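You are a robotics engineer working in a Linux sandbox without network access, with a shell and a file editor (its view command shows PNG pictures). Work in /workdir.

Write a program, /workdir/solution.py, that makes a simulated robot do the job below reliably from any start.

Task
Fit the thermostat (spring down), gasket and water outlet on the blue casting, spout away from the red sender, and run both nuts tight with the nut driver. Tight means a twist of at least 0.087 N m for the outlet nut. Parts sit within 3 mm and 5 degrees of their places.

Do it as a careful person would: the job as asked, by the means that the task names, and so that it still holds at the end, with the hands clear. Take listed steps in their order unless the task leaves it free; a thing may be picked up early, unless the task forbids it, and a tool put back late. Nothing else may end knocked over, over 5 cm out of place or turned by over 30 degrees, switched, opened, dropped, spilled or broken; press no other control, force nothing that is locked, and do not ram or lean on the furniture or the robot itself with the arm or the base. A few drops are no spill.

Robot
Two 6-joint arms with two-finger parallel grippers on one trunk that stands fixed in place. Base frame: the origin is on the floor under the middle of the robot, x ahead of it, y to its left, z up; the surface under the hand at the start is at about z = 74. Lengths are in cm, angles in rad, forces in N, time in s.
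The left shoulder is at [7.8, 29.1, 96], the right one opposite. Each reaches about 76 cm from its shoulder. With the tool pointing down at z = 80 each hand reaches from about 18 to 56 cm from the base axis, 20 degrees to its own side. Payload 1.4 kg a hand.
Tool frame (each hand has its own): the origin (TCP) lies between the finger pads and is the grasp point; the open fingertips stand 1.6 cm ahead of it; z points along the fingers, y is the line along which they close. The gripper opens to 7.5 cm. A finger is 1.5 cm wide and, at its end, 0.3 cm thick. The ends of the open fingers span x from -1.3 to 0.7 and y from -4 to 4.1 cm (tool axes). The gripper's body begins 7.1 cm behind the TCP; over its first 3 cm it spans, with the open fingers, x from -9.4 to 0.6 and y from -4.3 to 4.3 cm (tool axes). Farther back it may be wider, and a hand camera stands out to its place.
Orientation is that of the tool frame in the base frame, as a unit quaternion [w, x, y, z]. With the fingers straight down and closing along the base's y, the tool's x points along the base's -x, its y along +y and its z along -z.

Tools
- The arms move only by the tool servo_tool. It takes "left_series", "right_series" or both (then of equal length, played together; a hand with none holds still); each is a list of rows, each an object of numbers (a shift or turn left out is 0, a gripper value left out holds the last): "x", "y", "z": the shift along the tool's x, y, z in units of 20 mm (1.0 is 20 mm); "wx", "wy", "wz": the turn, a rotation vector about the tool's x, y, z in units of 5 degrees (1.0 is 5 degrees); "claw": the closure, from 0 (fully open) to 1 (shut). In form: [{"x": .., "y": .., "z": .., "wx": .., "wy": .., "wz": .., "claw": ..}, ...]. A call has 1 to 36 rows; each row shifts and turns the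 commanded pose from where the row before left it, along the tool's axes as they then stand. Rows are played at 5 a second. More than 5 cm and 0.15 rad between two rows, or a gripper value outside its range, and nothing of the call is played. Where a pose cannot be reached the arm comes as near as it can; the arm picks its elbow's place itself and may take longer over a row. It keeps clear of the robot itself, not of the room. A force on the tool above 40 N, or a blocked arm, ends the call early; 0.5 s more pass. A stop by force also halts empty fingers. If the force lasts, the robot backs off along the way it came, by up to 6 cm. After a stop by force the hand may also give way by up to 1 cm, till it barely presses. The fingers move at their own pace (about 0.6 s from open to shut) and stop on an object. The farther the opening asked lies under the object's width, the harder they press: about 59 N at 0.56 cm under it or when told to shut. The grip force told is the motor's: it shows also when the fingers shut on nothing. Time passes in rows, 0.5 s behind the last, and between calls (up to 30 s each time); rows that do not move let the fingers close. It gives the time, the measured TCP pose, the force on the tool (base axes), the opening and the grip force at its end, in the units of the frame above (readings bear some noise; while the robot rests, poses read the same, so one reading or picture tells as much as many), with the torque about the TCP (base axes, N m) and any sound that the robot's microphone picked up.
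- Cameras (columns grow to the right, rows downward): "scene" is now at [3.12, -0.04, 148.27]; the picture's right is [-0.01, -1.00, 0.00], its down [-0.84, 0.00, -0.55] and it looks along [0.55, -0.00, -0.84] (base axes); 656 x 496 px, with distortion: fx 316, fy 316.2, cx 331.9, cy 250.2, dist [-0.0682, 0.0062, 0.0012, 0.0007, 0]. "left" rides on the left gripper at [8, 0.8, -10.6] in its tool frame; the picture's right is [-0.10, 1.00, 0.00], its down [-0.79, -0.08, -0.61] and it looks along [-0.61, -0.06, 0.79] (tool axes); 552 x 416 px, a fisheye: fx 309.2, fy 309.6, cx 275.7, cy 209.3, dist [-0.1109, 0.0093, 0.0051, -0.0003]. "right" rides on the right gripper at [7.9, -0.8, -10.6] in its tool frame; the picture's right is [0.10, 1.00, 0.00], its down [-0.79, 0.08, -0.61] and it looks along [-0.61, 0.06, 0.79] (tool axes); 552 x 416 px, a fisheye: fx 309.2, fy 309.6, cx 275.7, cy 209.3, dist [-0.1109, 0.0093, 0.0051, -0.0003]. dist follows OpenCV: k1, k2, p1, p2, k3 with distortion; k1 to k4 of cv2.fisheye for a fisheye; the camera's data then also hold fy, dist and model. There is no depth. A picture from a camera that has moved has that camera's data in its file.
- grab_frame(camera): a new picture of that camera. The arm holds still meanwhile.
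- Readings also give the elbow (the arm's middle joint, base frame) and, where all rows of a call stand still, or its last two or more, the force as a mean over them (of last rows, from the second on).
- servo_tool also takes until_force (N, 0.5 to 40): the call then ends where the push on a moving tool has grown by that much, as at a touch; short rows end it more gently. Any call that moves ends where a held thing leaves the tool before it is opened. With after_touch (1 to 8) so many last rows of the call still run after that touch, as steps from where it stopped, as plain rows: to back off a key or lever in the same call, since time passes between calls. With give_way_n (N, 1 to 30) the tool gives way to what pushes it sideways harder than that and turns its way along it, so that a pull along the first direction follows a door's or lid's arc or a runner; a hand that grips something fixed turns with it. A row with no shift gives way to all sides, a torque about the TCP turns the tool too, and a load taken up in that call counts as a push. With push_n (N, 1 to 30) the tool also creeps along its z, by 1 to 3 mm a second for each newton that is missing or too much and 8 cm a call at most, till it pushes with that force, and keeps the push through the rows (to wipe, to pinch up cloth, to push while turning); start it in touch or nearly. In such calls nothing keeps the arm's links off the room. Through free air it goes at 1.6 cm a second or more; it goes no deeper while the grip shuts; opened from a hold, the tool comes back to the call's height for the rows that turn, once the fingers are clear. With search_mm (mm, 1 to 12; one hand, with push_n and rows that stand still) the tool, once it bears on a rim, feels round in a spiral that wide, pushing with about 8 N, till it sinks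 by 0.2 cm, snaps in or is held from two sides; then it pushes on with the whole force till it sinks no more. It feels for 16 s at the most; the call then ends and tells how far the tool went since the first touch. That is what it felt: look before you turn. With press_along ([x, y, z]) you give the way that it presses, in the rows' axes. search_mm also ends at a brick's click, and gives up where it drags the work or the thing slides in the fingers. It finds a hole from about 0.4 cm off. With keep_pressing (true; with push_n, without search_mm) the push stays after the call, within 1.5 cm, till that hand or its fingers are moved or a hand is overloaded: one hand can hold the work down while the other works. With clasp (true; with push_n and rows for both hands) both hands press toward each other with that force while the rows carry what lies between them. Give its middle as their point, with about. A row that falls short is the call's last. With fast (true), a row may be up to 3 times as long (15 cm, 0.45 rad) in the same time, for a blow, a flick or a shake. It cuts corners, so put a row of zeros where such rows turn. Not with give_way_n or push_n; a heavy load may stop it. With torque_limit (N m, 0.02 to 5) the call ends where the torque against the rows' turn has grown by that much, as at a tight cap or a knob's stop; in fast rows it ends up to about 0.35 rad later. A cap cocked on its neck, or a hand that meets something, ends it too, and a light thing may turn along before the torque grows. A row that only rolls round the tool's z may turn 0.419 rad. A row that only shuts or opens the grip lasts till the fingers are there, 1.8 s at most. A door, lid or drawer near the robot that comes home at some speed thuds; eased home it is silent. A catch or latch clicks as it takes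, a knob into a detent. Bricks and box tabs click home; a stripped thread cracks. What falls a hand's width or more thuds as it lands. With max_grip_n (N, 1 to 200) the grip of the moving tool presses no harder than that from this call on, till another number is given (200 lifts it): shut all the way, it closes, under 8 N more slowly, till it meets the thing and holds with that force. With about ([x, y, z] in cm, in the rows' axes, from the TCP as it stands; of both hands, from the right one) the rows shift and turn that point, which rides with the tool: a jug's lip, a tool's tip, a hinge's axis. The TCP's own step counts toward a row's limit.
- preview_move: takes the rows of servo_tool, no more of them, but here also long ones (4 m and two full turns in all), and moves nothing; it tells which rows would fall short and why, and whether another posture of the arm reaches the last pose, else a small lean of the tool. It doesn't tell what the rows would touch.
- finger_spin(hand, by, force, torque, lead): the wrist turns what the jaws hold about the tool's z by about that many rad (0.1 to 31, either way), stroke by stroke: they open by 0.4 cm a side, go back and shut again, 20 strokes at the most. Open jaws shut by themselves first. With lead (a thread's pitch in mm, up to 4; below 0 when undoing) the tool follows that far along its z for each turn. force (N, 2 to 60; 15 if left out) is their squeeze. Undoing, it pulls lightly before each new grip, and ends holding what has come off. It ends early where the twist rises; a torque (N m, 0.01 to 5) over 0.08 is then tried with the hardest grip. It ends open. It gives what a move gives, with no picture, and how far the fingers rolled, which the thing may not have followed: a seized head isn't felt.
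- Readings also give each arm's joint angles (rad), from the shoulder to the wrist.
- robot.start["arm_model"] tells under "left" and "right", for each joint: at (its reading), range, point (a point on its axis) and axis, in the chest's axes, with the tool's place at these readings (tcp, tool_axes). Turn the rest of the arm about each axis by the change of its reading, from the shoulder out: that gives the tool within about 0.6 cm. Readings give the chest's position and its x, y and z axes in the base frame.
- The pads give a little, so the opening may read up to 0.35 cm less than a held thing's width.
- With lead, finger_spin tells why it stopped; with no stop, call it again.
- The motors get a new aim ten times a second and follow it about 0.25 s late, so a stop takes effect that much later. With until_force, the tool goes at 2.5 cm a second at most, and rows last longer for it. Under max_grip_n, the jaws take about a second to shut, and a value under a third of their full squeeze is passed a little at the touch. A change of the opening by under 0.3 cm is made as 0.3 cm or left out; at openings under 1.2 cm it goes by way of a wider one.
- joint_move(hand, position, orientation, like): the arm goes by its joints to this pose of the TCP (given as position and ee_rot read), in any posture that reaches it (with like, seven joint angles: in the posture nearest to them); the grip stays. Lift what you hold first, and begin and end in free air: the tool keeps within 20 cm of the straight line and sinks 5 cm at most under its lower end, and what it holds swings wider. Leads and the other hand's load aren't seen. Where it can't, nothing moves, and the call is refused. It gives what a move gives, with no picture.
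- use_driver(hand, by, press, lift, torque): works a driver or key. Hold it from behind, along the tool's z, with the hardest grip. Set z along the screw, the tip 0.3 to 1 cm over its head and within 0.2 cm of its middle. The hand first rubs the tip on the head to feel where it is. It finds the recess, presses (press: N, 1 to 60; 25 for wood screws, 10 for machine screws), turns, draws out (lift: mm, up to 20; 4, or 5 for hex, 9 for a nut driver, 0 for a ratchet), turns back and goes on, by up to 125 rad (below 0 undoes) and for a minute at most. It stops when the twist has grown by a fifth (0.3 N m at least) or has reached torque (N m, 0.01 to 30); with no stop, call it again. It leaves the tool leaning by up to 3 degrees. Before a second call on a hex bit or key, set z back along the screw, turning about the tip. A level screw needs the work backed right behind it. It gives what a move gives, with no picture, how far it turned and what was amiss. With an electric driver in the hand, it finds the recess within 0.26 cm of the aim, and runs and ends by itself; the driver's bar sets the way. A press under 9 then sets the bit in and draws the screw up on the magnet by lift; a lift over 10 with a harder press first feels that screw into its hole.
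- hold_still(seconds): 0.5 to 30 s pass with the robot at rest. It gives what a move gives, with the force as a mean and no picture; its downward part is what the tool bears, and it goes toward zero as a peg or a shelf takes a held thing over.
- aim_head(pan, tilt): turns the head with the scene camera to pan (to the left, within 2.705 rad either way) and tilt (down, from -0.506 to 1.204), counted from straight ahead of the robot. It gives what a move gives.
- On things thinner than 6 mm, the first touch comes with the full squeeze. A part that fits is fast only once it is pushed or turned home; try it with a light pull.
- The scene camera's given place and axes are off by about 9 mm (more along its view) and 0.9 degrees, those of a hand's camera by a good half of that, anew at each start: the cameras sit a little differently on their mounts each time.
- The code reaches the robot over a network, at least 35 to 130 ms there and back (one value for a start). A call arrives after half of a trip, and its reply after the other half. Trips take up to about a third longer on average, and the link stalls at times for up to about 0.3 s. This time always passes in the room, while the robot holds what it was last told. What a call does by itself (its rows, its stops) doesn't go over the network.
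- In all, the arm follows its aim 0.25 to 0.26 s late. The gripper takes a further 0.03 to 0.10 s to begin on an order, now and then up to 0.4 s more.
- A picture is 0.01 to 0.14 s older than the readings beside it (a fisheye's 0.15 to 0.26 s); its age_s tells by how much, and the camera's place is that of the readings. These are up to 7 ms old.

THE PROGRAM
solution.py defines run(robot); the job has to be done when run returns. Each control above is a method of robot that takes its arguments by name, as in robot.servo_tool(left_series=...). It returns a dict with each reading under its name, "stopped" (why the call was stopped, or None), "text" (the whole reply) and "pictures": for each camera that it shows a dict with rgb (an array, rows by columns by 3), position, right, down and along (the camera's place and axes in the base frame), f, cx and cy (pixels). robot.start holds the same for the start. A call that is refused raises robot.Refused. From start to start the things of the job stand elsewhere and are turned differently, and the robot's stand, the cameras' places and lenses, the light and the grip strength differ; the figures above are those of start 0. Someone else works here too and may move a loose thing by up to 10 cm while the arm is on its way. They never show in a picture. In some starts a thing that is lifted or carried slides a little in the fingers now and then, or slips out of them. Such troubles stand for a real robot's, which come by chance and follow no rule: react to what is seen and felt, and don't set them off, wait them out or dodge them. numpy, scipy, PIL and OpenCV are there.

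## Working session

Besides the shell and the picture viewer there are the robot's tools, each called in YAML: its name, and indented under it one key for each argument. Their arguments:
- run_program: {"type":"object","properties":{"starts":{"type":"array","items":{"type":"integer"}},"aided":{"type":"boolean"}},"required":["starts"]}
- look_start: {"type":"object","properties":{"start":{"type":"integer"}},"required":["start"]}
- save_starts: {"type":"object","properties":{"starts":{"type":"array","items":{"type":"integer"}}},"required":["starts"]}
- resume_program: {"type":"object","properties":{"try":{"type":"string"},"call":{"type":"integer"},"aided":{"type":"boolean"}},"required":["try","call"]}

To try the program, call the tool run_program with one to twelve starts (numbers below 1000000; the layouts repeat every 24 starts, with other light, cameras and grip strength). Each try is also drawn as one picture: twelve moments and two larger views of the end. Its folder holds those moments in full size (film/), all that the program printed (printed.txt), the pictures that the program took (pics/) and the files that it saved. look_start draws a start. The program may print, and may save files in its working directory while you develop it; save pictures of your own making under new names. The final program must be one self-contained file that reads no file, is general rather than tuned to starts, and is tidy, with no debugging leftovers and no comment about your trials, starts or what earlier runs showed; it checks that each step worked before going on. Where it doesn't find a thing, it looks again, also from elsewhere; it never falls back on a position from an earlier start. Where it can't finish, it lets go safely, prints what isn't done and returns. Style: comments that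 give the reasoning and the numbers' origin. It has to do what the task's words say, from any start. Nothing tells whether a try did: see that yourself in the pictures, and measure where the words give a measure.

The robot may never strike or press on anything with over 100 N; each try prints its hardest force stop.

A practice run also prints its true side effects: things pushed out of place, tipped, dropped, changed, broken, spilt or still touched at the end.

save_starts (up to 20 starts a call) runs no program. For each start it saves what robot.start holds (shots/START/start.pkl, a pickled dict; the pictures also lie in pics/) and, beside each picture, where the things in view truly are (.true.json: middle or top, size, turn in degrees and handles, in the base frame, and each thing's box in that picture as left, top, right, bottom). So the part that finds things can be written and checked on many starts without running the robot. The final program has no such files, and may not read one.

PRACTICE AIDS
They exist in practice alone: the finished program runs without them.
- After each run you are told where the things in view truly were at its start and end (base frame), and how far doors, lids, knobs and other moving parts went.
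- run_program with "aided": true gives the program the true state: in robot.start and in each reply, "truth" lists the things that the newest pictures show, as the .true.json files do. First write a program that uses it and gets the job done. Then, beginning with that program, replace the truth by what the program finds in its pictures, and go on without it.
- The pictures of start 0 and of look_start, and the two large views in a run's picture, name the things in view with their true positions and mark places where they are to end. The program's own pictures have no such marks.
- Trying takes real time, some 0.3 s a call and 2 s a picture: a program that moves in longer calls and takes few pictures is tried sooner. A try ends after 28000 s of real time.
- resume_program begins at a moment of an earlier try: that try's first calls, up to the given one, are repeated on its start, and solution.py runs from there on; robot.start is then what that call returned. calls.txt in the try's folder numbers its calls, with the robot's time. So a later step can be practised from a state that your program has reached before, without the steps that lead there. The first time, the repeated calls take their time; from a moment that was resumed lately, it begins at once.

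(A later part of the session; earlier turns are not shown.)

```bash
cd /workdir && cat src/50_hand.py src/40_estimate.py && cat devtools.py && cat xe.py
```

```text
# ---------------------------------------------------------------- a hand

WIDEST = 7.5
STIFFNESS = np.array([300, 290, 280, 16, 28, 15])      # N m per rad, from each joint's lag under a known load


def hand_balls(opening):
    """Balls (x, y, z, radius; tool frame) that cover the hand; the radii include a margin, the least at the tips."""
    zs = np.array([1.6, 1.1, 0.6, 0.1, -0.4, -1.4, -2.4, -3.4, -4.4, -5.4, -6.4])
    thick, back = np.interp(-zs, -FINGER_Z, FINGER_THICK), np.interp(-zs, -FINGER_Z, FINGER_BACK)
    balls = [[0.72 + s * (b - 0.72), side * (opening / 2 + out * t * (1 - 0.6 * s)), z, 0.06 * (1.6 - z)]
             for z, t, b in zip(zs, thick, back) for side in (-1, 1) for s in (0, 0.5, 1) for out in (0, 1)]
    balls += [[x, y, -8.3, 2.2] for x in (-8, -4.4, -0.8) for y in (-3.5, 0, 3.5)]      # palm
    balls += [[-4.4, 0, z, 5.0] for z in (-13, -17, -21)]                               # wrist
    balls += [[x, 0, -12, 1.8] for x in (2, 4, 6)] + [[9, 0, -11.8, 3.3]]               # camera on its stalk
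    return np.array(balls)


def pinch(point, heading, lean, depth):
    """The tool's pose with its fingertips `depth` below a point that lies midway across the pads."""
    x, z = np.r_[0.72, 0.72, FINGER_BACK[:6]], np.r_[-6, 1.6, FINGER_Z[:6]]
    ahead, up = z * np.sin(lean) - x * np.cos(lean), -x * np.sin(lean) - z * np.cos(lean)
    low = up.argmin()
    level = up[low] + depth
    middle = (np.interp(level, up[low::-1], ahead[low::-1]) + np.interp(level, up[low:], ahead[low:])) / 2
    return frame(point) @ turn(Z, heading) @ shift(-middle, 0, -level) @ turn(Y, -lean) @ DOWN


def raised(t, height):
    return shift(0, 0, height) @ t


def eased(n):
    """Shares of a way for n rows that start and stop softly."""
    return (1 - np.cos(np.arange(1, n + 1) * np.pi / n)) / 2


class Hand:
    """One arm. Poses are those of the true tool in the board's frame, unless they are called read or sent."""

    def __init__(self, robot, side):
        self.robot, self.side = robot, side
        self.arm = Linkage(robot.start['arm_model'][side], robot.start['chest position'])
        self.estimate = self.q = self.held = self.grip = self.grasp = None
        self.taken = self.width = None      # the tool's pose and opening when it took hold
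        self.puzzled = 0                    # pictures in a row in which the thing held could not be made out
        self.take(robot.start)
        self.sent = self.read
        self.lens = View(robot.start['pictures'][side])
        self.mount = inv(self.read) @ self.lens.told
        self.estimate = Estimate(self.arm, self.mount)
        outward = np.sign(self.arm.root[1])
        self.rest = self.arm.inverse(tool_pose([25, 42 * outward, 98], 0.5 * outward, 0))
        self.finger_looks = 0
        self.casts = []

    @property
    def pose(self):
        return self.estimate.tool(self.q)

    @property
    def load(self):
        """The pose of the thing held."""
        return self.pose @ self.grip

    def note(self, read):
        q = self.arm.inverse(read)
        if np.isfinite(q).all():
            if self.estimate:
                self.estimate.moved(q - self.q)
            self.read, self.q = read, q

    def take(self, reply):
        w, x, y, z = reply[self.side + '_ee_rot']
        self.note(frame(reply[self.side + '_position'], Rotation.from_quat([x, y, z, w]).as_matrix()))
        self.opening = reply[self.side + '_opening']
        self.force, self.torque = np.array(reply[self.side + '_ft_force']), np.array(reply[self.side + '_torque'])
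        self.reply = reply

    # -- moving

    def play(self, sent, openings=None, **options):
        """Send poses as rows. If the robot stops them early, that is a failure."""
        rows = []
        for pose, opening in zip(sent, np.broadcast_to(np.array(openings), len(sent))):
            start = self.sent
            n = int(max(np.divide(gap(start, pose), [4.5, 0.14]))) + 1       # a row may take 5 cm and 0.15 rad
            for k in range(n):
                step = unscrew(inv(self.sent) @ blend(start, pose, (k + 1) / n))
                rows.append(dict(zip(('x', 'y', 'z', 'wx', 'wy', 'wz'), np.r_[step[:3] / 2, step[3:] / (5 * DEG)].tolist())))
                if opening is not None:
                    rows[-1]['claw'] = float(np.clip(1 - opening / WIDEST, 0, 1))
                self.sent = self.sent @ screw(step)
        for i in range(0, len(rows), 36):
            try:
                self.take(self.robot.servo_tool(**{self.side + '_series': rows[i:i + 36]}, **options))
                stopped = self.reply['stopped']
            except self.robot.Refused as refusal:
                stopped = self.reply['stopped'] = str(refusal)
            if stopped:
                self.anchor()
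                raise Failed(f'the {self.side} arm was stopped: {stopped}')

    def anchor(self):
        """Rows count from the robot's own aim. That is unknown after a stop, and creeps by 0.2 mm with each stroke of
        work in contact; a joint move on the spot sets it anew."""
        x, y, z, w = Rotation.from_matrix(self.read[:3, :3]).as_quat().tolist()
        try:
            reply = self.robot.joint_move(hand=self.side, position=self.read[:3, 3].tolist(), orientation=[w, x, y, z],
                                          like=list(self.reply[self.side + '_joint angles']))
        except self.robot.Refused:
            if self.reply['stopped']:
                self.sent = self.read
            return
        self.sent = self.read
        self.take(reply)

    def commands(self, poses, force=0 * Z):
        """What to send for these poses. The thing held is borne, and exerts a force (N) through its origin."""
        angles = self.estimate.angles(np.array(poses))
        if self.arm.room(angles).min() < 0:
            raise Failed(f'a pose is out of the {self.side} arm\'s reach')
        if self.held:
            force = force + self.held.weight * Z
            # The joints are springs, the wrist's much softer than the others: just aiming below a surface would
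            # shove sideways as hard as down. So each joint is led by its own share of the load.
            for q in angles:
                tips = np.array([(self.estimate.tool(q + d) @ self.grip)[:3, 3] for d in np.eye(7, 6) * 1e-5])
                q += (tips[:6] - tips[6]) * 1e3 @ force / STIFFNESS
        return [self.arm.forward(q) for q in angles]

    def swing(self, waypoints, opening=None):
        """Go through joint angles at up to 20 cm and 0.7 rad a second."""
        sent, here = [], self.arm.inverse(self.sent)
        for there in waypoints:
            for n in range(2, 200):
                leg = [self.arm.forward(here + s * (there - here)) for s in np.r_[0, eased(n)]]
                if (np.array([gap(a, b) for a, b in zip(leg, leg[1:])]) < [4.0, 0.14]).all():
                    break
            sent, here = sent + leg[1:], there
        self.play(sent + sent[-1:], opening)

    def line(self, target, speed=6.0, opening=None):
        """Go straight to a pose at up to `speed` cm a second."""
        start, end = self.sent, self.commands([target])[0]
        distance, angle = gap(start, end)
        n = int(np.ceil(max(1, 8 * distance / speed, 12 * angle)))
        self.play([blend(start, end, s) for s in eased(n)] + [end], opening)

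    def over(self, pose, height):
        """A pose raised by a height, or by as much of it as the arm reaches."""
        poses = (raised(pose, h) for h in np.arange(height, 0, -0.5))
        return next((p for p in poses if self.arm.room(self.estimate.angles(p)) > 0.02), pose)

    def rise(self, height):
        target = self.over(self.pose, height)
        if target[2, 3] > self.pose[2, 3]:
            self.line(target, 4)

    def guide(self, *legs):
        """Lead the thing held through legs of (its pose, the force it is to exert there, rows to get there)."""
        sent = [self.sent]
        for pose, force, rows in legs:
            start, end = sent[-1], self.commands([pose @ inv(self.grip)], force)[0]
            sent += [blend(start, end, (k + 1) / rows) for k in range(rows)]
        self.play(sent[1:] + sent[-1:])

    def settle(self, target, within=0.04, tries=4):
        """Friction leaves the arm 1 to 2 mm short of its aim: aim beyond by what is missing."""
        want = self.arm.forward(self.estimate.angles(target))
        for _ in range(tries):
            distance, angle = gap(self.read, want)
            if distance < within and angle < 10 * within * DEG + DEG or distance > 1.0:
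                break
            self.play([self.sent @ screw(0.8 * unscrew(inv(self.read) @ want))] * 2)

    def jaws(self, opening, squeeze=200):
        self.play([self.sent] * 5, opening, max_grip_n=squeeze)

    # -- seeing

    def camera(self, x=None):
        return self.estimate.tool(self.q, x) @ self.estimate.mount(x)

    def see_fingers(self, view):
        """The fingers' outline tells how the camera sits on the hand, which is off by up to a centimetre."""
        fingers = make_fingers(self.opening)
        view.pose = self.estimate.mount()

        def measure(prior):
            start = None
            if not self.finger_looks:
                slope = np.linalg.norm(view.slopes, axis=2).clip(0, 0.8)
                shifts = np.stack(np.meshgrid(*[np.arange(-1.44, 1.45, 0.08)] * 3), -1).reshape(-1, 1, 3)
                score = sample(cv2.GaussianBlur(slope, (0, 0), 1), view.pixels(fingers.edges[::5, :3] + shifts)).mean(1)
                start = np.r_[shifts[score.argmax(), 0], 0, 0, 0]
            fit = fit_edges(fingers, np.eye(4), [view], prior, start=start, widest=2 if self.finger_looks else 4)
            return fit if fit.share > 0.6 else None

        if self.estimate.learn(lambda x: inv(self.estimate.mount(x)), measure, [0.03] * 3 + [0.003] * 3):
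            self.finger_looks += 1

    def look(self, scenery, others):
        """Take a picture and correct the estimate by where the scenery shows in it."""
        view = View(self.robot.grab_frame(camera=self.side)['pictures'][self.side])
        self.note(view.told @ inv(self.mount))
        if not self.held and self.opening > 4 and self.finger_looks < 8:
            self.see_fingers(view)
        view.screen = (make_fingers(self.opening) + PALM).placed(inv(self.estimate.mount()))
        view.pose = self.camera()
        cast = None if self.held else view.cast(BARE_WOOD[~(CASTING + others).hides(BARE_WOOD, view.eye)])
        self.casts += [] if cast is None else [cast]
        view.balance = np.median(self.casts or [np.ones(3)], axis=0).astype(np.float32)

        def measure(prior):
            # What is near the fingers counts most: errors of the lens then shift both alike.
            tip = self.pose[:3, 3]
            fit = locate(scenery, np.eye(4), [view], prior, others,
                         lambda e: 1 / (0.6 + (np.linalg.norm(e[:, :3] - tip, axis=1) / 20) ** 2))
            view.strange = fit.share < 0.5 and fit.count > 150
            return fit if fit.share > 0.5 and fit.count > 80 or fit.share > 0.7 and fit.count > 35 else None

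        view.fit = self.estimate.learn(lambda x: inv(self.camera(x)), measure, [0.01] * 3 + [0.0005] * 3)
        view.pose = self.camera()
        return view


# ---------------------------------------------------------------- where a hand truly is

class Estimate:
    """A Kalman filter for the errors of one arm, in the board's frame.

    The motors' readings miss the true hand by degrees. The errors are: a fixed offset in each joint, a slack in each
    joint that changes as it moves, the camera's seat on the hand, and where the arm's foot stands."""

    OFFSET, SLACK, SEAT, FOOT = (slice(6 * i, 6 * i + 6) for i in range(4))
    PLAY = np.array([0.12, 0.15, 0.2, 0.3, 0.3, 0.3]) * DEG

    def __init__(self, arm, mount):
        self.arm, self.nominal_mount = arm, mount
        self.foot, self.x = None, np.zeros(24)
        # The spreads are those that the robot's description gives for its joints and cameras.
        self.cov = np.diag(np.r_[np.array([1, 1.2, 1.5, 2.5, 2.5, 2.5]) * DEG, self.PLAY, [0.45] * 3, [0.5 * DEG] * 3, [0] * 6] ** 2)

    def place(self, board):
        """Begin anew from where the head's camera sees the board."""
        self.foot = inv(board) @ frame(self.arm.root)
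        self.x[self.FOOT] = self.cov[self.FOOT] = self.cov[:, self.FOOT] = 0
        self.cov[self.FOOT, self.FOOT] = covariance([1.5, 1.5, 0.4, 0.15 * DEG, 0.15 * DEG, DEG])

    def base(self, x=None):
        x = self.x if x is None else x
        return self.foot @ screw(x[self.FOOT]) @ frame(-self.arm.root)

    def tool(self, q, x=None):
        x = self.x if x is None else x
        return self.base(x) @ self.arm.forward(q + x[self.OFFSET] + x[self.SLACK])

    def mount(self, x=None):
        return self.nominal_mount @ screw((self.x if x is None else x)[self.SEAT])

    def angles(self, poses):
        """The readings at which the tool truly has these poses."""
        return self.arm.inverse(inv(self.base()) @ poses) - self.x[self.OFFSET] - self.x[self.SLACK]

    def moved(self, change):
        """The slack is forgotten as the joints move."""
        keep = np.ones(24)
        keep[self.SLACK] = np.exp(-(abs(change) + 0.3 * abs(change).max()) / 0.3)
        self.x *= keep
        self.cov *= np.outer(keep, keep)
        self.cov[self.SLACK, self.SLACK] += np.diag(self.PLAY ** 2 * (1 - keep[self.SLACK] ** 2))

    def rates(self, relative):
        back = inv(relative(self.x))
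        return np.stack([unscrew(back @ relative(self.x + 1e-5 * d)) * 1e5 for d in np.eye(24)], 1)

    def learn(self, relative, measure, noise):
        """relative(x) is a shape's pose as the camera would see it; measure(prior) gives a Fit about that, or None."""
        rates, before = self.rates(relative), relative(self.x)
        prior = rates @ self.cov @ rates.T + covariance(noise)
        fit = measure(prior)
        if fit is not None:
            gain = self.cov @ rates.T @ np.linalg.inv(prior)
            found = before @ screw(fit.x)
            # The first corrections are large, so a second step takes up what the linear one leaves.
            self.x += gain @ fit.x
            self.x += gain @ unscrew(inv(relative(self.x)) @ found) * (np.linalg.norm(fit.x[:3]) > 0.5)
            self.cov -= gain @ (prior - fit.cov) @ gain.T
        return fit


# ---------------------------------------------------------------- DEV
import pickle, os, time
np.set_printoptions(precision=2, suppress=True, linewidth=170)
class Spy:
    def __init__(s, robot): s._r = robot; s.calls = 0; s.start = robot.start; s.truth = robot.start.get('truth'); s.Refused = robot.Refused; s.t = 0; s.tq = None
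    def __getattr__(s, n):
        if n.startswith('_'): raise AttributeError(n)
        f = getattr(s._r, n)
        def g(**k):
            r = f(**k); s.calls += 1
            if 'pictures' in r and r['pictures'] and r.get('truth'): s.truth = r['truth']
            s.t = r.get('time_s', s.t)
            if s.tq is not None and n == 'servo_tool': s.tq.append(r)
            if r.get('stopped'): log(f'[{s.calls}] STOPPED', r['stopped'])
            tail = r.get('text', '').split('head pan, tilt')[-1].split(']', 1)[-1].strip() if 'head pan, tilt' in r.get('text', '') else ''
            if n == 'servo_tool' and tail and 'mean' not in tail: log(f'[{s.calls}] TEXT', tail[:200])
            return r
        return g
class _P(pickle.Pickler):
    def persistent_id(s, o): return 'robot' if isinstance(o, Spy) else None
    def reducer_override(s, o):
        if isinstance(o, type) and o.__name__ in _MINE: return (eval, ('__import__("builtins")._cls["%s"]' % o.__name__,))
        return NotImplemented
_MINE = ('Hand', 'Bench', 'Thing', 'Shape', 'Estimate', 'Linkage', 'View', 'Fit', 'Job', 'Handling')
import builtins
builtins._cls = globals()
def dump(o, name):
    for h in getattr(o[0], 'hands', []): h.lens.rgb = np.broadcast_to(np.uint8(0), h.lens.rgb.shape)
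    with open(name, 'wb') as f: _P(f).dump(o)
def undump(name, robot=None):
    class U(pickle.Unpickler):
        def persistent_load(s, p): return robot
    return U(open(name, 'rb')).load()
def checkpoint(b, name):
    dump((b, b.robot.calls, getattr(b.robot, 'origin', None)), f'ck_{name}.pkl')
def resume(robot, path):
    b, robot.calls, robot.origin = undump(path, robot)
    for t, n in zip(b.things, make_things()):
        n.pose, n.fitted, n.tight = t.pose, t.fitted, t.tight; n.turned = getattr(t, 'turned', False); n.last = getattr(t, 'last', n.last); t.__dict__.update(n.__dict__)
    for h in b.hands:
        for k, v in dict(taken=h.pose, width=h.opening, puzzled=0).items(): h.__dict__.setdefault(k, v)
    return b
def true(robot, name):
    return [(np.array(t['centre']) - robot.origin, t['yaw'], t['tilt']) for t in robot.truth if t['name'].endswith(name)]
def overlay(robot, v, items, name, centre=None, r=70):
    sc = 2 if centre is None else max(2, int(300 / r))
    im = cv2.resize((255 * (v.rgb[..., ::-1] / 255.) ** .75).astype(np.uint8), None, fx=sc, fy=sc, interpolation=cv2.INTER_CUBIC)
    for shape, t, others in items:
        e = v.edges_of(shape, t, others)
        if not len(e): continue
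        uv, n = v.normals(e, t); o, s = v.steps(uv, n, e[:, 16], 2); ok = (s * np.exp(-.5 * (o / .7) ** 2)).max(1) > 0.2
        for u, k in zip(uv, ok): cv2.circle(im, tuple(int(a) for a in ((u + .5) * sc - .5) * 8), int(8 * max(.6, sc / 5)), (0, 255, 0) if k else (0, 0, 255), -1, cv2.LINE_AA, 3)
    if centre is not None:
        c = (v.pixels(centre) * sc).astype(int); r = int(r * sc); im = cv2.copyMakeBorder(im, r, r, r, r, 0); c = np.clip(c, 0, np.array(im.shape[1::-1]) - 2 * r); im = im[c[1]:c[1] + 2 * r, c[0]:c[0] + 2 * r]
    cv2.imwrite(f'o_{robot.calls:03d}_{name}.png', im[::-1, ::-1] if v.fisheye else im)
def log(*a):
    with open('log.txt', 'a') as f: print(*a, file=f)
def truth_of(robot, t):
    if not robot.truth or getattr(robot, 'origin', None) is None: return ''
    n = {'thermostat': 'wax thermostat', 'outlet': 'water outlet', 'nut': 'outlet nut', 'nut driver': 'driver'}.get(t.name, t.name)
    c = true(robot, n)
    if not c: return ' true ?'
    if t.pose is not None: c = [min(c, key=lambda k: np.linalg.norm(k[0] - t.pose[:3, 3]))]
    return ' true ' + ' '.join('%s y%d t%d' % (k[0].round(1), wrap((k[1] + 90) * DEG) / DEG, k[2]) for k in c)
def ps(p): return 'None' if p is None else '%s y%.0f t%.1f' % (p[:3, 3], yaw_of(p) / DEG, tilt_of(p) / DEG)
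_last = {}
def hook(cls, name, after=None, before=None):
    f = getattr(cls, name)
    def g(self, *a, **k):
        if before: before(self, *a, **k)
        t0 = time.process_time(); r = f(self, *a, **k); _last['cpu_' + name] = _last.get('cpu_' + name, 0) + time.process_time() - t0
        if after: after(self, r, *a, **k)
        return r
    setattr(cls, name, g)
def instrument():
    global locate
    loc = locate
    def locate(*a, **k):
        f = loc(*a, **k); _last['fits'] = _last.get('fits', []) + [f]; return f
    def L(s, *a): log('[%d]' % s.robot.calls, *a)
    def looked(s, v, h):
        _last['view'] = v; _last['fits'] = []
        g = [t for t in s.robot.truth or [] if 'parts board' in t['name']]
        if not v.fit or v.fit.share < .6: L(s, '  POOR LOOK', h.side, v.fit and '%.2f %d' % (v.fit.share, v.fit.count))
        elif np.linalg.norm(h.pose[:3, 3] - _last['p'][:3, 3]) > .25: L(s, '  look jump', h.side, h.pose[:3, 3] - _last['p'][:3, 3], '%.2f' % v.fit.share)
    hook(Bench, 'look', looked, lambda s, h: _last.update(p=h.pose))
    def pic(s, t, tag):
        if t.pose is not None: overlay(s.robot, _last['view'], [(t.shape, t.pose, s.all_but(t))], tag + '_' + t.name.replace(' ', ''), t.pose[:3, 3], 40 if t.name == 'nut' else 140)
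    def spotted(s, r, t, vs):
        L(s, ' spot', t.name, ps(t.pose), truth_of(s.robot, t))
        if len(vs) == 1: pic(s, t, 'spot')
    hook(Bench, 'spot', spotted)
    hook(Bench, 'find', None, lambda s, t: L(s, ' FIND', t.name))
    def planned(s, r, t, *a, **k):
        h, g, p, fin = r; T = t.pose @ g; i = abs(t.grasps - g).sum((1, 2)).argmin()
        L(s, ' plan', t.name, h.side, 'pen %.1f lean %.0f' % (t.penalty[i], np.arccos(-T[2, 2]) / DEG), 'q', (h.estimate.angles(T) / DEG).round(), '->', (h.estimate.angles(p @ g) / DEG).round(), 'goal' if fin else 'STOP ' + ps(p))
    hook(Handling, 'plan', planned)
    hook(Handling, 'pick', lambda s, r, h, t, g: L(s, ' pick', t.name, r, h.opening))
    def seen(s, r, h, *a):
        s.loose(); L(s, '  held', ps(r), 'm', *['%.2f' % m for m in [f.merit for f in _last['fits'][:2]] + sorted(f.merit for f in _last['fits'][2:])[-1:]], 'dg', (inv(_last['g']) @ h.grip)[:3, 3], 'F', h.force, truth_of(s.robot, h.held)); pic(s, h.held, 'held')
    sh = Handling.see_held
    def see_held(s, h, *a):
        _last.update(g=h.grip)
        try: return sh(s, h, *a)
        finally:
            if h.held: seen(s, h.load, h)
    Handling.see_held = see_held
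    hook(Handling, 'rub', lambda s, r, h, p, rad, f: L(s, ' rubbed', rad, f, ps(h.load)))
    hook(Handling, 'lift', lambda s, r, h, z: h.held is s.driver and L(s, ' lifted', ps(h.load), 'F', h.force))
    hook(Job, 'see_nut', lambda s, r, h, n, st: (L(s, ' see_nut', ps(n.pose), truth_of(s.robot, n)), pic(s, n, 'see')))
    hook(Job, 'hook_in', lambda s, r, *a: L(s, ' hook_in', r))
    c = Job.check
    def check(s, h, t):
        try: c(s, h, t)
        finally: f = (_last['fits'] or [Fit(np.eye(4), 0, 0, 0, 0, 0)])[-1]; L(s, ' check', t.name, ps(f.pose), 'm %.2f' % f.merit, truth_of(s.robot, t)); pic(s, t, 'check')
    Job.check = check
    d = Job.drive
    def drive(s, h, end):
        s.robot.tq = []
        try: d(s, h, end)
        finally: L(s, ' drive', len(s.robot.tq), np.array([r[h.side + '_torque'][2] for r in s.robot.tq])[np.r_[0:4, -8:0] if len(s.robot.tq) > 8 else slice(None)], 'open', *np.percentile([r[h.side + '_opening'] for r in s.robot.tq], [0, 50, 100])); s.robot.tq = None
    Job.drive = drive
    def failed(s, *a): Exception.__init__(s, *a); log('  FAIL', *a)
    Failed.__init__ = failed
    hook(Bench, 'travel'); hook(Bench, 'costs')
import sys, traceback
def dev_run(robot, ck=None, first=0, last=99, prep=None):
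    robot = Spy(robot); instrument(); t0 = time.time()
    if ck: job = resume(robot, ck)
    else:
        job = Job(robot); job.find_board()
        g = [t for t in robot.truth or [] if 'gasket' in t['name']]
        robot.origin = np.r_[np.array(g[0]['centre'][:2]) - [6.5, 22], 81] if g else None
        job.survey()
    name = ''
    try:
        if prep: prep(job)
        for i, (name, step) in list(enumerate(job.steps()[1:]))[first:last]:
            checkpoint(job, str(i)); log('==', i, name, 'call', robot.calls, 't=%.0f' % robot.t, 'real %.0f' % (time.time() - t0))
            job.attempt(step)
        checkpoint(job, 'end')
        for h in job.hands * (last > 8): job.park(h)
        print('DONE')
    except Exception as e:
        log(traceback.format_exc()); print('FAILED', name, repr(e))
    log('real %.0f cpu %.0f' % (time.time() - t0, time.process_time()), {k: round(v) for k, v in _last.items() if k.startswith('cpu')})
    return job
def upset(job, thing, tilt, towards, slack=(0,), up=0):
    way = turn(Y, tilt * DEG) @ turn(Z, -towards * DEG)
    poses = np.array([thing.laid(turn(Z, a) @ turn(ax, t * DEG) @ way) for a in degrees(0, 360, 20) for t in slack for ax in ring(1, 0, 6 if t else 1)])
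    pen = thing.penalty.copy(); thing.penalty[:] = 0
    hand, goal = job.take(thing, raised(job.free_place(thing), up) @ poses[:, None])
    thing.penalty[:] = pen
    if up: job.bring(hand, goal, 0); job.let_go(hand, 2.5)
    else: job.set_down(hand, goal)
    job.park(hand)
    log('UPSET', thing.name, ps(goal))
    checkpoint(job, 'up'); log('== up call', job.robot.calls)
    thing.pose = None
def run(robot):
    def closed(s, r, h, t, g):
        log('[%d]  closed' % s.robot.calls, t.name, h.side, 'open', h.opening, 'w', t.width_in(g), 'F', h.force, 'off', (h.pose - t.pose @ g)[:3, 3])
    hook(Handling, 'close_on', closed)
    def prep(job):
        job.attempt(lambda: upset(job, job.thermostat, 56, 0, (0,)))
        job.find(job.thermostat)
        job.attempt(lambda: upset(job, job.thermostat, 146, 0, (0, 15)))
    dev_run(robot, '/workdir/runs/053_start109/ck_0.pkl', first=0, last=1, prep=prep)
```

```bash
cd /workdir && cat src/20_vision.py
```

```text
# ---------------------------------------------------------------- shapes

def ring(radius, z=0.0, n=24, start=0.0):
    a = start + np.arange(n) * 2 * np.pi / n
    return np.c_[radius * np.cos(a), radius * np.sin(a), np.full(n, float(z))]


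def lathe(profile, n=24, start=0.0):
    """Corner points of a body of revolution; the profile lists (radius, z)."""
    return np.vstack([ring(r, z, n, start) for r, z in profile])


def box(xs, ys, zs):
    return np.array([[x, y, z] for x in xs for y in ys for z in zs], float)


def spaced(line, step):
    """Evenly spaced points along a polyline, with their directions."""
    legs = np.diff(line, axis=0)
    ends = np.r_[0, np.cumsum(np.linalg.norm(legs, axis=1))]
    n = max(1, round(ends[-1] / step))
    s = (np.arange(n) + 0.5) * ends[-1] / n
    i = np.searchsorted(ends, s) - 1
    return line[i] + unit(legs[i]) * (s - ends[i])[:, None], unit(legs[i])


class Shape:
    """Convex solids, which hide things and are in the way, and the edges by which a camera knows them."""

    def __init__(self, step=0.15):
        self.step = step
        self.solids = []                  # (planes, middle, radius, corners)
        self.edges = np.zeros((0, 18))    # point, direction, two face normals, outward, sharp, paint, solid

    def _note(self, points, along, a, b, out, sharp, paint, solid):
        n = len(points)
        columns = [np.broadcast_to(c, (n, 3)) for c in (points, along, a, b, out)]
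        self.edges = np.vstack([self.edges, np.column_stack(columns + [np.broadcast_to(c, n) for c in (sharp, paint, solid)])])

    def solid(self, corners, paint=None, creases=False, step=None):
        """Add a convex solid. With a paint its outline is looked for, with creases its sharp edges too."""
        hull = ConvexHull(corners)
        corners = hull.points
        middle = (corners.min(0) + corners.max(0)) / 2
        planes = hull.equations[np.unique(hull.equations.round(4), axis=0, return_index=True)[1]]
        self.solids.append((planes, middle, np.linalg.norm(corners - middle, axis=1).max(), corners[hull.vertices]))
        if paint is not None:
            face, side = np.nonzero(hull.neighbors > np.arange(len(hull.simplices))[:, None])
            a, b = hull.equations[face, :3], hull.equations[hull.neighbors[face, side], :3]
            start, end = corners[hull.simplices[face, (side + 1) % 3]], corners[hull.simplices[face, (side + 2) % 3]]
            cos = (a * b).sum(1)
            count = np.where(cos < 0.99999, np.maximum(1, np.linalg.norm(end - start, axis=1) // (step or self.step)), 0).astype(int)
            i = np.repeat(np.arange(len(count)), count)
            s = (np.arange(len(i)) - np.repeat(np.cumsum(count) - count, count) + 0.5) / count[i]
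            self._note(start[i] + (end - start)[i] * s[:, None], unit(end - start)[i], a[i], b[i], unit(a + b)[i],
                       creases & (cos[i] < 0.7), paint, len(self.solids) - 1)
        return self

    def line(self, points, normal, paint=0, closed=True, flip=False):
        """Add an edge drawn on the last solid's face; the paint lies to its left, or with flip to its right."""
        points = np.asarray(points, float)
        p, along = spaced(np.vstack([points, points[:1]]) if closed else points, self.step)
        self._note(p, along, normal, normal, np.cross(along, normal) * (-1 if flip else 1), True, paint, len(self.solids) - 1)
        return self

    def placed(self, t):
        moved = Shape(self.step)
        rot, p = t[:3, :3], t[:3, 3]
        for planes, middle, radius, corners in self.solids:
            normals = planes[:, :3] @ rot.T
            moved.solids.append((np.c_[normals, planes[:, 3] - normals @ p], apply(t, middle), radius, apply(t, corners)))
        moved.edges = self.edges.copy()
        moved.edges[:, :15] = (self.edges[:, :15].reshape(-1, 3) @ rot.T).reshape(-1, 15)
        moved.edges[:, :3] += p
        return moved

    def __add__(self, other):
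        both = Shape(self.step)
        both.solids = self.solids + other.solids
        both.edges = np.vstack([self.edges, other.edges])
        both.edges[len(self.edges):, 17] += len(self.solids)
        return both

    def of_paint(self, paint):
        part = Shape()
        part.solids = [self.solids[int(i)] for i in np.unique(self.edges[self.edges[:, 16] == paint, 17])]
        return part

    def outline(self, eye):
        """The edges that face an eye: outlines, and sharp edges seen from both sides."""
        e = self.edges
        look = unit(eye - e[:, :3])
        a, b = (e[:, 6:9] * look).sum(1), (e[:, 9:12] * look).sum(1)
        rim = (a > 0) != (b > 0)
        keep = rim | ((e[:, 15] > 0) & (np.minimum(a, b) > 0.12))
        e = e[keep]
        e[~rim[keep] & (a != b)[keep], 16] = ANY         # a crease has the same paint on both sides
        return e

    def hides(self, points, eye, owner=None, margin=-0.03):
        """Which points have a solid (grown by the margin) between them and the eye."""
        hidden = np.zeros(len(points), bool)
        rays = points - eye
        length = np.linalg.norm(rays, axis=1) + 1e-9
        for k, (planes, middle, radius, _) in enumerate(self.solids):
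            nearest = np.clip(rays @ (middle - eye) / length ** 2, 0, 1)
            near = ~hidden & (np.linalg.norm(eye + rays * nearest[:, None] - middle, axis=1) < radius + margin)
            if owner is not None:
                near &= owner != k
            if near.any():
                outside, rate = planes[:, :3] @ eye + planes[:, 3] - margin, rays[near] @ planes[:, :3].T
                s = -outside / np.where(rate == 0, 1e-12, rate)
                hidden[near] = np.where(rate < 0, s, 0).max(1).clip(0) < np.where(rate >= 0, s, 1).min(1).clip(None, 1)
        return hidden

    def clearance(self, points, limit=7.0):
        """For each point, about how far it is outside all solids (negative inside), up to a limit."""
        flat = np.reshape(points, (-1, 3))
        least = np.full(len(flat), limit)
        low, high = flat.min(0) - limit, flat.max(0) + limit
        for planes, _, _, corners in self.solids:
            a, b = corners.min(0), corners.max(0)
            if (a < high).all() and (b > low).all():
                off = np.linalg.norm(np.maximum(0, np.maximum(a - flat, flat - b)), axis=1)
                near = np.flatnonzero(off < least.clip(1e-9))
                depth = (flat[near] @ planes[:, :3].T + planes[:, 3]).max(1)
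                least[near] = np.minimum(least[near], np.where(off[near] > 0, np.maximum(depth, off[near]), depth))
        return least.reshape(np.shape(points)[:-1])


# ---------------------------------------------------------------- pictures

def sample(image, uv):
    """Bilinear look-up at any array of pixel places."""
    flat = np.nan_to_num(uv).reshape(-1, 2).astype(np.float32)
    grid = np.vstack([flat, np.zeros((1024 - len(flat) % 1024, 2), np.float32)]).reshape(-1, 1024, 2)
    values = cv2.remap(image, grid, None, cv2.INTER_LINEAR, borderMode=cv2.BORDER_REPLICATE)
    return values.reshape((-1,) + image.shape[2:])[:len(flat)].reshape(uv.shape[:-1] + image.shape[2:])


def ramp(x, low, high):
    return np.clip((x - low) / (high - low), 0, 1)


def unbleached(rgb):
    """The cameras wash out bright colours; with this curve the wood has one hue from shade to full light."""
    return rgb / (1 - rgb / 400)


ANY, WOOD, BLUE, GREEN, BRASS, GREY, BROWN, RED, DARK = range(9)


class View:
    """A picture with its lens, the camera's pose and whatever stands in front of it."""

    def __init__(self, picture):
        self.rgb = picture['rgb'].astype(np.float32)
        axes = np.c_[picture['right'], picture['down'], picture['along']]
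        self.told = frame(picture['position'], Rotation.from_matrix(axes).as_matrix())
        self.pose = self.told
        self.focal = np.array([picture['f'], picture.get('fy', picture['f'])])
        self.middle = np.array([picture['cx'], picture['cy']])
        self.dist = np.array(picture.get('dist', np.zeros(5)), float)
        self.fisheye = picture.get('model') == 'fisheye'
        self.screen = Shape()             # the own hand, in the camera's frame
        self.balance = np.ones(3, np.float32)
        self.maps = {}
        self.fit, self.strange = None, False      # how the scenery fits, and whether it is plainly elsewhere

    @property
    def eye(self):
        return self.pose[:3, 3]

    @cached_property
    def slopes(self):
        """How the brightness changes to the right and downward, as a share of itself."""
        light = cv2.GaussianBlur(np.log(self.rgb.mean(2) + 10), (0, 0), 1)
        return np.dstack([cv2.Sobel(light, -1, 1, 0), cv2.Sobel(light, -1, 0, 1)])

    def paint(self, paint, blur=0.0):
        """How much each pixel looks like a paint (0 to 1). Colours are told by hue alone, so shade doesn't matter."""
        if not self.maps:
            r, g, b = cv2.split(unbleached(cv2.GaussianBlur(self.rgb, (0, 0), 0.6)) * self.balance)
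            total = r + g + b + 8
            warm, yellow = (r - g) / total, (g - b) / total
            # The limits lie midway between the things' (warm, yellow): wood (0.09, 0.14), mat (-0.08, 0.11),
            # outlet (0.01, 0.05), brass (0.2, 0.27), gasket (-0.23, 0.25), casting (-0.11, -0.2), blocks (0.16, 0.11).
            self.maps = {(p, 0.0): m.astype(np.float32) for p, m in {
                WOOD: ramp(warm, -0.04, 0.01) * ramp(warm, 0.19, 0.15) * ramp(yellow, 0.05, 0.09) * ramp(yellow, 0.25, 0.2),
                BLUE: ramp(yellow, -0.02, -0.08),
                GREEN: ramp(warm, -0.11, -0.17) * ramp(yellow, 0.14, 0.2),
                BRASS: ramp(yellow, 0.175, 0.23) * ramp(warm, 0.02, 0.09),
                GREY: ramp(yellow, 0.11, 0.075) * ramp(yellow, -0.05, 0.0) * ramp(abs(warm - 0.03), 0.085, 0.05),
                BROWN: ramp(warm, 0.11, 0.14) * ramp(warm, 0.35, 0.28) * ramp(yellow, 0.18, 0.14),
                RED: ramp(warm, 0.25, 0.35),
                DARK: ramp(total / cv2.dilate(total, np.ones((15, 15))), 0.7, 0.4)}.items()}
        if (paint, blur) not in self.maps:
            self.maps[paint, blur] = cv2.GaussianBlur(self.maps[paint, 0.0], (0, 0), blur)
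        return self.maps[paint, blur]

    def cast(self, wood):
        """The gains that take out the camera's colour cast, given points that show bare wood; None if too few do."""
        colours = sample(self.rgb, self.pixels(wood[self.shows(wood)]))
        # Near white the colours are clipped and tell nothing.
        colours = unbleached(colours[(colours[:, 0] > 1.12 * colours[:, 2]) & (colours[:, 0] < 210)]) + 1
        if len(colours) > 40:
            return [0.44, 0.35, 0.21] / np.median(colours / colours.sum(1, keepdims=True), axis=0)
        return None

    def lens(self, p):
        k = self.dist
        if self.fisheye:
            r = np.hypot(p[..., 0], p[..., 1]) + 1e-12
            t = np.arctan2(r, p[..., 2])
            bent = t * np.polyval([k[3], k[2], k[1], k[0], 1], t * t)
            return p[..., :2] * (bent / r)[..., None] * self.focal + self.middle
        x, y = (np.clip(p[..., i] / np.maximum(p[..., 2], 1e-3), -1.6, 1.6) for i in (0, 1))
        r2 = x * x + y * y
        g = 1 + r2 * (k[0] + r2 * (k[1] + r2 * k[4]))
        return np.stack([x * g + 2 * k[2] * x * y + k[3] * (r2 + 2 * x * x),
                         y * g + k[2] * (r2 + 2 * y * y) + 2 * k[3] * x * y], -1) * self.focal + self.middle

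    def pixels(self, points):
        return self.lens((np.asarray(points, float) - self.eye) @ self.pose[:3, :3])

    def rays(self, uv):
        """Unit rays through pixels, by iterating the lens."""
        want = (np.reshape(uv, (-1, 2)) - self.middle) / self.focal
        guess = want.copy()
        for _ in range(20):
            r = np.linalg.norm(guess, axis=1, keepdims=True) + 1e-12
            ray = np.c_[guess * np.sin(r) / r, np.cos(r)] if self.fisheye else unit(np.c_[guess, np.ones(len(guess))])
            guess += want - (self.lens(ray) - self.middle) / self.focal
        return ray @ self.pose[:3, :3].T

    def on_level(self, uv, z):
        rays = self.rays(uv)
        return self.eye + rays * ((z - self.eye[2]) / np.minimum(rays[:, 2], -1e-3))[:, None]

    def inside(self, uv, border=4):
        # A fisheye's picture is a disc of 0.93 focal lengths in radius.
        within = (uv > border).all(-1) & (uv < np.array(self.rgb.shape[1::-1]) - 1 - border).all(-1)
        return within & (np.linalg.norm((uv - self.middle) / self.focal, axis=-1) < (0.9 if self.fisheye else 1.3))

    def shows(self, points, others=None):
        """Which points are in the picture and not behind the own hand or the other things."""
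        points = np.reshape(points, (-1, 3))
        seen = self.inside(self.pixels(points)) & ~self.screen.hides(apply(inv(self.pose), points), np.zeros(3), margin=0.08)
        return seen if others is None else seen & ~others.hides(points, self.eye)

    def patches(self, paint, size, others):
        """The middles (px) of the patches of a paint that are about `size` cm wide or more, but for known things."""
        cell = 0.15 if size < 1 else 0.3
        grid = np.stack(np.meshgrid(np.arange(-28, 21, cell), np.arange(-46, 46, cell), [-5.0]), -1)[:, :, 0]
        uv = self.pixels(grid)
        mask = (sample(self.paint(paint), uv) > 0.5) & self.inside(uv)
        mask[mask] = ~(others.hides(grid[mask], self.eye, margin=0.35)
                       | self.screen.hides(apply(inv(self.pose), grid[mask]), np.zeros(3), margin=0.3))

        def disc(width):
            return cv2.getStructuringElement(cv2.MORPH_ELLIPSE, (int(width / cell) | 1,) * 2)

        # Rings are closed up, except by the grey of the outlet, which has none and whose hue also shows in specks.
        mask = cv2.morphologyEx(mask.astype(np.uint8), cv2.MORPH_CLOSE, disc(0.3 if paint == GREY else 1.8 * size))
        count, labels, stats, _ = cv2.connectedComponentsWithStats(cv2.morphologyEx(mask, cv2.MORPH_OPEN, disc(0.7 * size)))
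        return [uv[labels == i].mean(0) for i in range(1, count) if stats[i, 4] * cell ** 2 < 25 * size ** 2]

    def edges_of(self, shape, t, others=None, cell=3.0):
        """The edges of a shape at pose t that this picture should show, about one per cell of pixels."""
        eye = apply(inv(t), self.eye)
        e = shape.outline(eye)
        uv = self.pixels(apply(t, e[:, :3]))
        keep = np.flatnonzero(self.inside(uv))
        e = e[keep[np.unique((uv[keep] // cell) @ [1, 1000], return_index=True)[1]]]
        e = e[~shape.hides(e[:, :3], eye, e[:, 17])]
        return e[self.shows(apply(t, e[:, :3]), others)]

    def normals(self, edges, t):
        """Where edges fall in the picture, and their outward normals there."""
        p = apply(t, edges[:, :3])
        uv = self.pixels(p)
        along = unit(self.pixels(p + 0.01 * edges[:, 3:6] @ t[:3, :3].T) - uv)
        normal = np.c_[along[:, 1], -along[:, 0]]
        out = self.pixels(p + 0.01 * edges[:, 12:15] @ t[:3, :3].T) - uv
        return uv, normal * np.where((normal * out).sum(1) < 0, -1, 1)[:, None]

    def steps(self, uv, normal, paints, reach):
        """The strongest steps in colour along each normal: their offsets (px) and strengths."""
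        s = np.arange(-np.ceil(reach) - 1, np.ceil(reach) + 1.1, 0.5)
        along = np.c_[-normal[:, 1], normal[:, 0]][:, None]
        places = uv[:, None] + s[:, None] * normal[:, None]
        profile = sum(sample(self.rgb, places + k * along) for k in (-0.8, 0, 0.8)) / 3
        slope = np.linalg.norm(profile[:, 2:] - profile[:, :-2], axis=2)
        a, b, c = slope[:, :-2], slope[:, 1:-1], slope[:, 2:]
        offset = s[2:-2] + 0.25 * (a - c) / np.minimum(a - 2 * b + c, -1e-6)
        # Below 3 grey levels a pixel a step is grain; beyond some 20 it is no surer for being stronger.
        strength = np.where((b >= a) & (b > c), ramp(b, 2.5, 6) * (0.4 + 0.6 * b / (b + 12)), 0)
        for paint in np.unique(paints[paints != ANY]):
            like = sample(self.paint(int(paint)), places[paints == paint])
            like = np.pad(like, ((0, 0), (2, 2)), 'edge')
            strength[paints == paint] *= 0.3 + 0.7 * ramp(like[:, :-8] - like[:, 8:], 0, 0.4)
        best = np.argsort(-strength, axis=1)[:, :3 if reach < 5 else 5]
        return np.take_along_axis(offset, best, 1), np.take_along_axis(strength, best, 1)


class Fit:
    """A pose found by edges: its change x from the guess, the covariance of x, and the share of edges met."""

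    def __init__(self, pose, x, cov, share, count, painted):
        self.pose, self.x, self.cov, self.share, self.count = pose, x, cov, share, count
        # Right fits meet 0.7 to 0.95 of their edges and have the paint inside; grain alone meets up to 0.45.
        self.merit = share * ramp(painted, 0.1, 0.4) * ramp(count, 8, 25)


def covariance(spread):
    return (np.diag(np.square(spread)) if np.ndim(spread) == 1 else spread) + 1e-10 * np.eye(6)


def fit_edges(shape, guess, views, prior, others=None, start=None, widest=6.0, weigh=None):
    """Slide a shape's edges onto the pictures' edges. The pose is guess @ screw(x), with x ~ N(0, prior)."""
    prior = covariance(prior)
    stiff = np.linalg.inv(prior)
    x = np.zeros(6) if start is None else np.array(start, float)
    cov, share, count, painted = prior, 0.0, 0, []
    reaches = [r for r in (14, 9, 6, 4, 3, 2) if r <= widest] + [2, 1.5]
    for k, reach in enumerate(reaches):
        t = guess @ screw(x)
        if k in (0, len(reaches) - 3):
            edges = [v.edges_of(shape, t, others) for v in views]
        nudged = [guess @ screw(x + 1e-4 * d) for d in np.eye(6)]
        jac, offsets, strengths, weights, painted = [], [], [], [], []
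        for v, e in zip(views, edges):
            if len(e):
                uv, normal = v.normals(e, t)
                jac.append(np.stack([((v.pixels(apply(n, e[:, :3])) - uv) * normal).sum(1) * 1e4 for n in nudged], 1))
                offset, strength = v.steps(uv, normal, e[:, 16], reach)
                offsets.append(offset)
                strengths.append(strength)
                weights.append(np.ones(len(e)) if weigh is None else weigh(e))
                if k == len(reaches) - 1:
                    for paint in set(e[:, 16]) - {ANY}:
                        inside = np.array([uv - 1.5 * normal, uv - 3 * normal])[:, e[:, 16] == paint]
                        painted += list(sample(v.paint(int(paint)), inside).max(0))
        if not jac:
            break
        jac, offsets, strengths, weights = (np.concatenate(a) for a in (jac, offsets, strengths, weights))
        dx = np.zeros(6)
        for width in np.geomspace(0.6 * reach, max(0.3 * reach, 0.55), 4):
            # Each edge point is shared among its candidate steps and the chance that none is right.
            match = strengths * np.exp(-0.5 * ((offsets - (jac @ dx)[:, None]) / width) ** 2)
            total = match.sum(1)
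            aim = (match * offsets).sum(1) / (total + 1e-9)
            # Neighbouring points err alike, so each counts as a reading with an error of 1.2 px.
            w = weights * total / (total + 0.15) / max(1.2, width) ** 2
            info = jac.T @ (jac * w[:, None])
            cov = np.linalg.inv(info + stiff)
            dx = cov @ (jac.T @ (w * aim) - stiff @ x)
        x = x + dx
        met = (strengths * np.exp(-0.5 * ((offsets - (jac @ dx)[:, None]) / 0.7) ** 2)).max(1)
        share, count = np.average(ramp(met, 0.05, 0.45), weights=weights + 1e-9), len(met)
    return Fit(guess @ screw(x), x, cov, share, count, np.mean(painted) if painted else 1.0)


def search_paint(shape, guess, views, prior, others=None):
    """Draw many poses from the prior and close in on those whose outline has the right colours on its inside.

    Returns the best change x from the guess (see fit_edges) and its score, from 0 to 1."""
    root = np.linalg.cholesky(covariance(prior))
    parts = []
    for v in views:
        e = v.edges_of(shape, guess, others)
        e = e[e[:, 16] != ANY]
        e = e[::len(e) // 400 + 1]
        if len(e):
            uv, normal = v.normals(e, guess)
            rate = np.stack([(v.pixels(apply(guess @ screw(1e-3 * d), e[:, :3])) - uv) * 1e3 for d in root.T])
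            parts += [(v, int(p), uv[i], normal[i], rate[:, i]) for p in np.unique(e[:, 16]) for i in [e[:, 16] == p]]
    if not parts:
        return np.zeros(6), 0.0
    reach = np.sqrt(np.median(np.concatenate([(rate ** 2).sum((0, 2)) for *_, rate in parts])))
    size = np.sqrt(np.concatenate([uv for _, _, uv, *_ in parts]).var(0).sum())
    dice = np.random.default_rng(0)
    z, spread = np.zeros((1, 6)), 1.3
    while True:
        z = np.vstack([z, z[dice.integers(len(z), size=1500)] + spread * dice.normal(size=(1500, 6))])
        blur = float(np.clip(round(min(0.3 * reach * spread, 0.3 * size)), 1, 10))
        score = 0
        for v, paint, uv, normal, rate in parts:
            places = uv + np.tensordot(z, rate, 1)
            colour = v.paint(paint, blur)
            score += (sample(colour, places - 1.5 * blur * normal) - sample(colour, places + 1.5 * blur * normal)).sum(1)
        score = score / sum(len(uv) for _, _, uv, *_ in parts)
        best = np.argsort(-score + 0.003 * (z * z).sum(1))[:20]
        z, spread = z[best], 0.6 * spread
        if reach * spread < 1.0:
            return root @ z[0], score[best[0]]


def search_edges(shape, guess, view, shifts, others=None):
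    """Of many shifts of a guess, the one that best lays its edges on slopes of brightness; returns a score and the pose."""
    e = view.edges_of(shape, guess, others, 4.0)
    if len(e) < 8:
        return 0.0, guess
    uv = view.pixels(apply(guess, e[:, :3]) + shifts[:, None])
    across = abs((sample(view.slopes, uv) * view.normals(e, guess)[1]).sum(2))
    score = (np.minimum(across, 0.8) * view.inside(uv)).mean(1)
    return score.max(), frame(shifts[score.argmax()]) @ guess


def locate(shape, guess, views, prior, others=None, weigh=None, draws=6):
    """Fit edges from several beginnings, since parallel edges a few pixels apart can trap a single fit."""
    prior = covariance(prior)
    starts = [None, search_paint(shape, guess, views, prior, others)[0]]
    starts += list(np.random.default_rng(1).multivariate_normal(np.zeros(6), prior, draws))
    fits = [fit_edges(shape, guess, views, prior, others, x, 4, weigh) for x in starts]
    most = max(f.count for f in fits)
    return max(fits, key=lambda f: f.share * min(f.count, 0.8 * most) - 0.3 * f.x @ np.linalg.solve(prior, f.x))


def sweep(shape, guess, view, paint, reach):
    """Slide a guess over the table to where its outline best encloses the paint; returns a score and the pose."""
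    e = shape.outline(apply(inv(guess), view.eye))
    e = e[e[:, 16] == paint]
    e = e[::len(e) // 120 + 1]
    e = e[~shape.hides(e[:, :3], apply(inv(guess), view.eye), e[:, 17])]
    if not len(e):
        return 0.0, guess
    uv, normal = view.normals(e, guess)
    rate = np.stack([view.pixels(apply(guess, e[:, :3]) + 0.1 * d) - uv for d in (X, Y)]) * 10
    steps = np.linspace(-reach, reach, 15)
    shifts = np.stack(np.meshgrid(steps, steps), -1).reshape(-1, 2)
    blur = float(np.clip(round(abs(rate).mean() * reach / 5), 1, 6))
    places, colour = uv + np.tensordot(shifts, rate, 1), view.paint(paint, blur)
    score = (sample(colour, places - 1.5 * blur * normal) - sample(colour, places + 1.5 * blur * normal)).mean(1)
    return score.max(), shift(*shifts[score.argmax()], 0) @ guess
```

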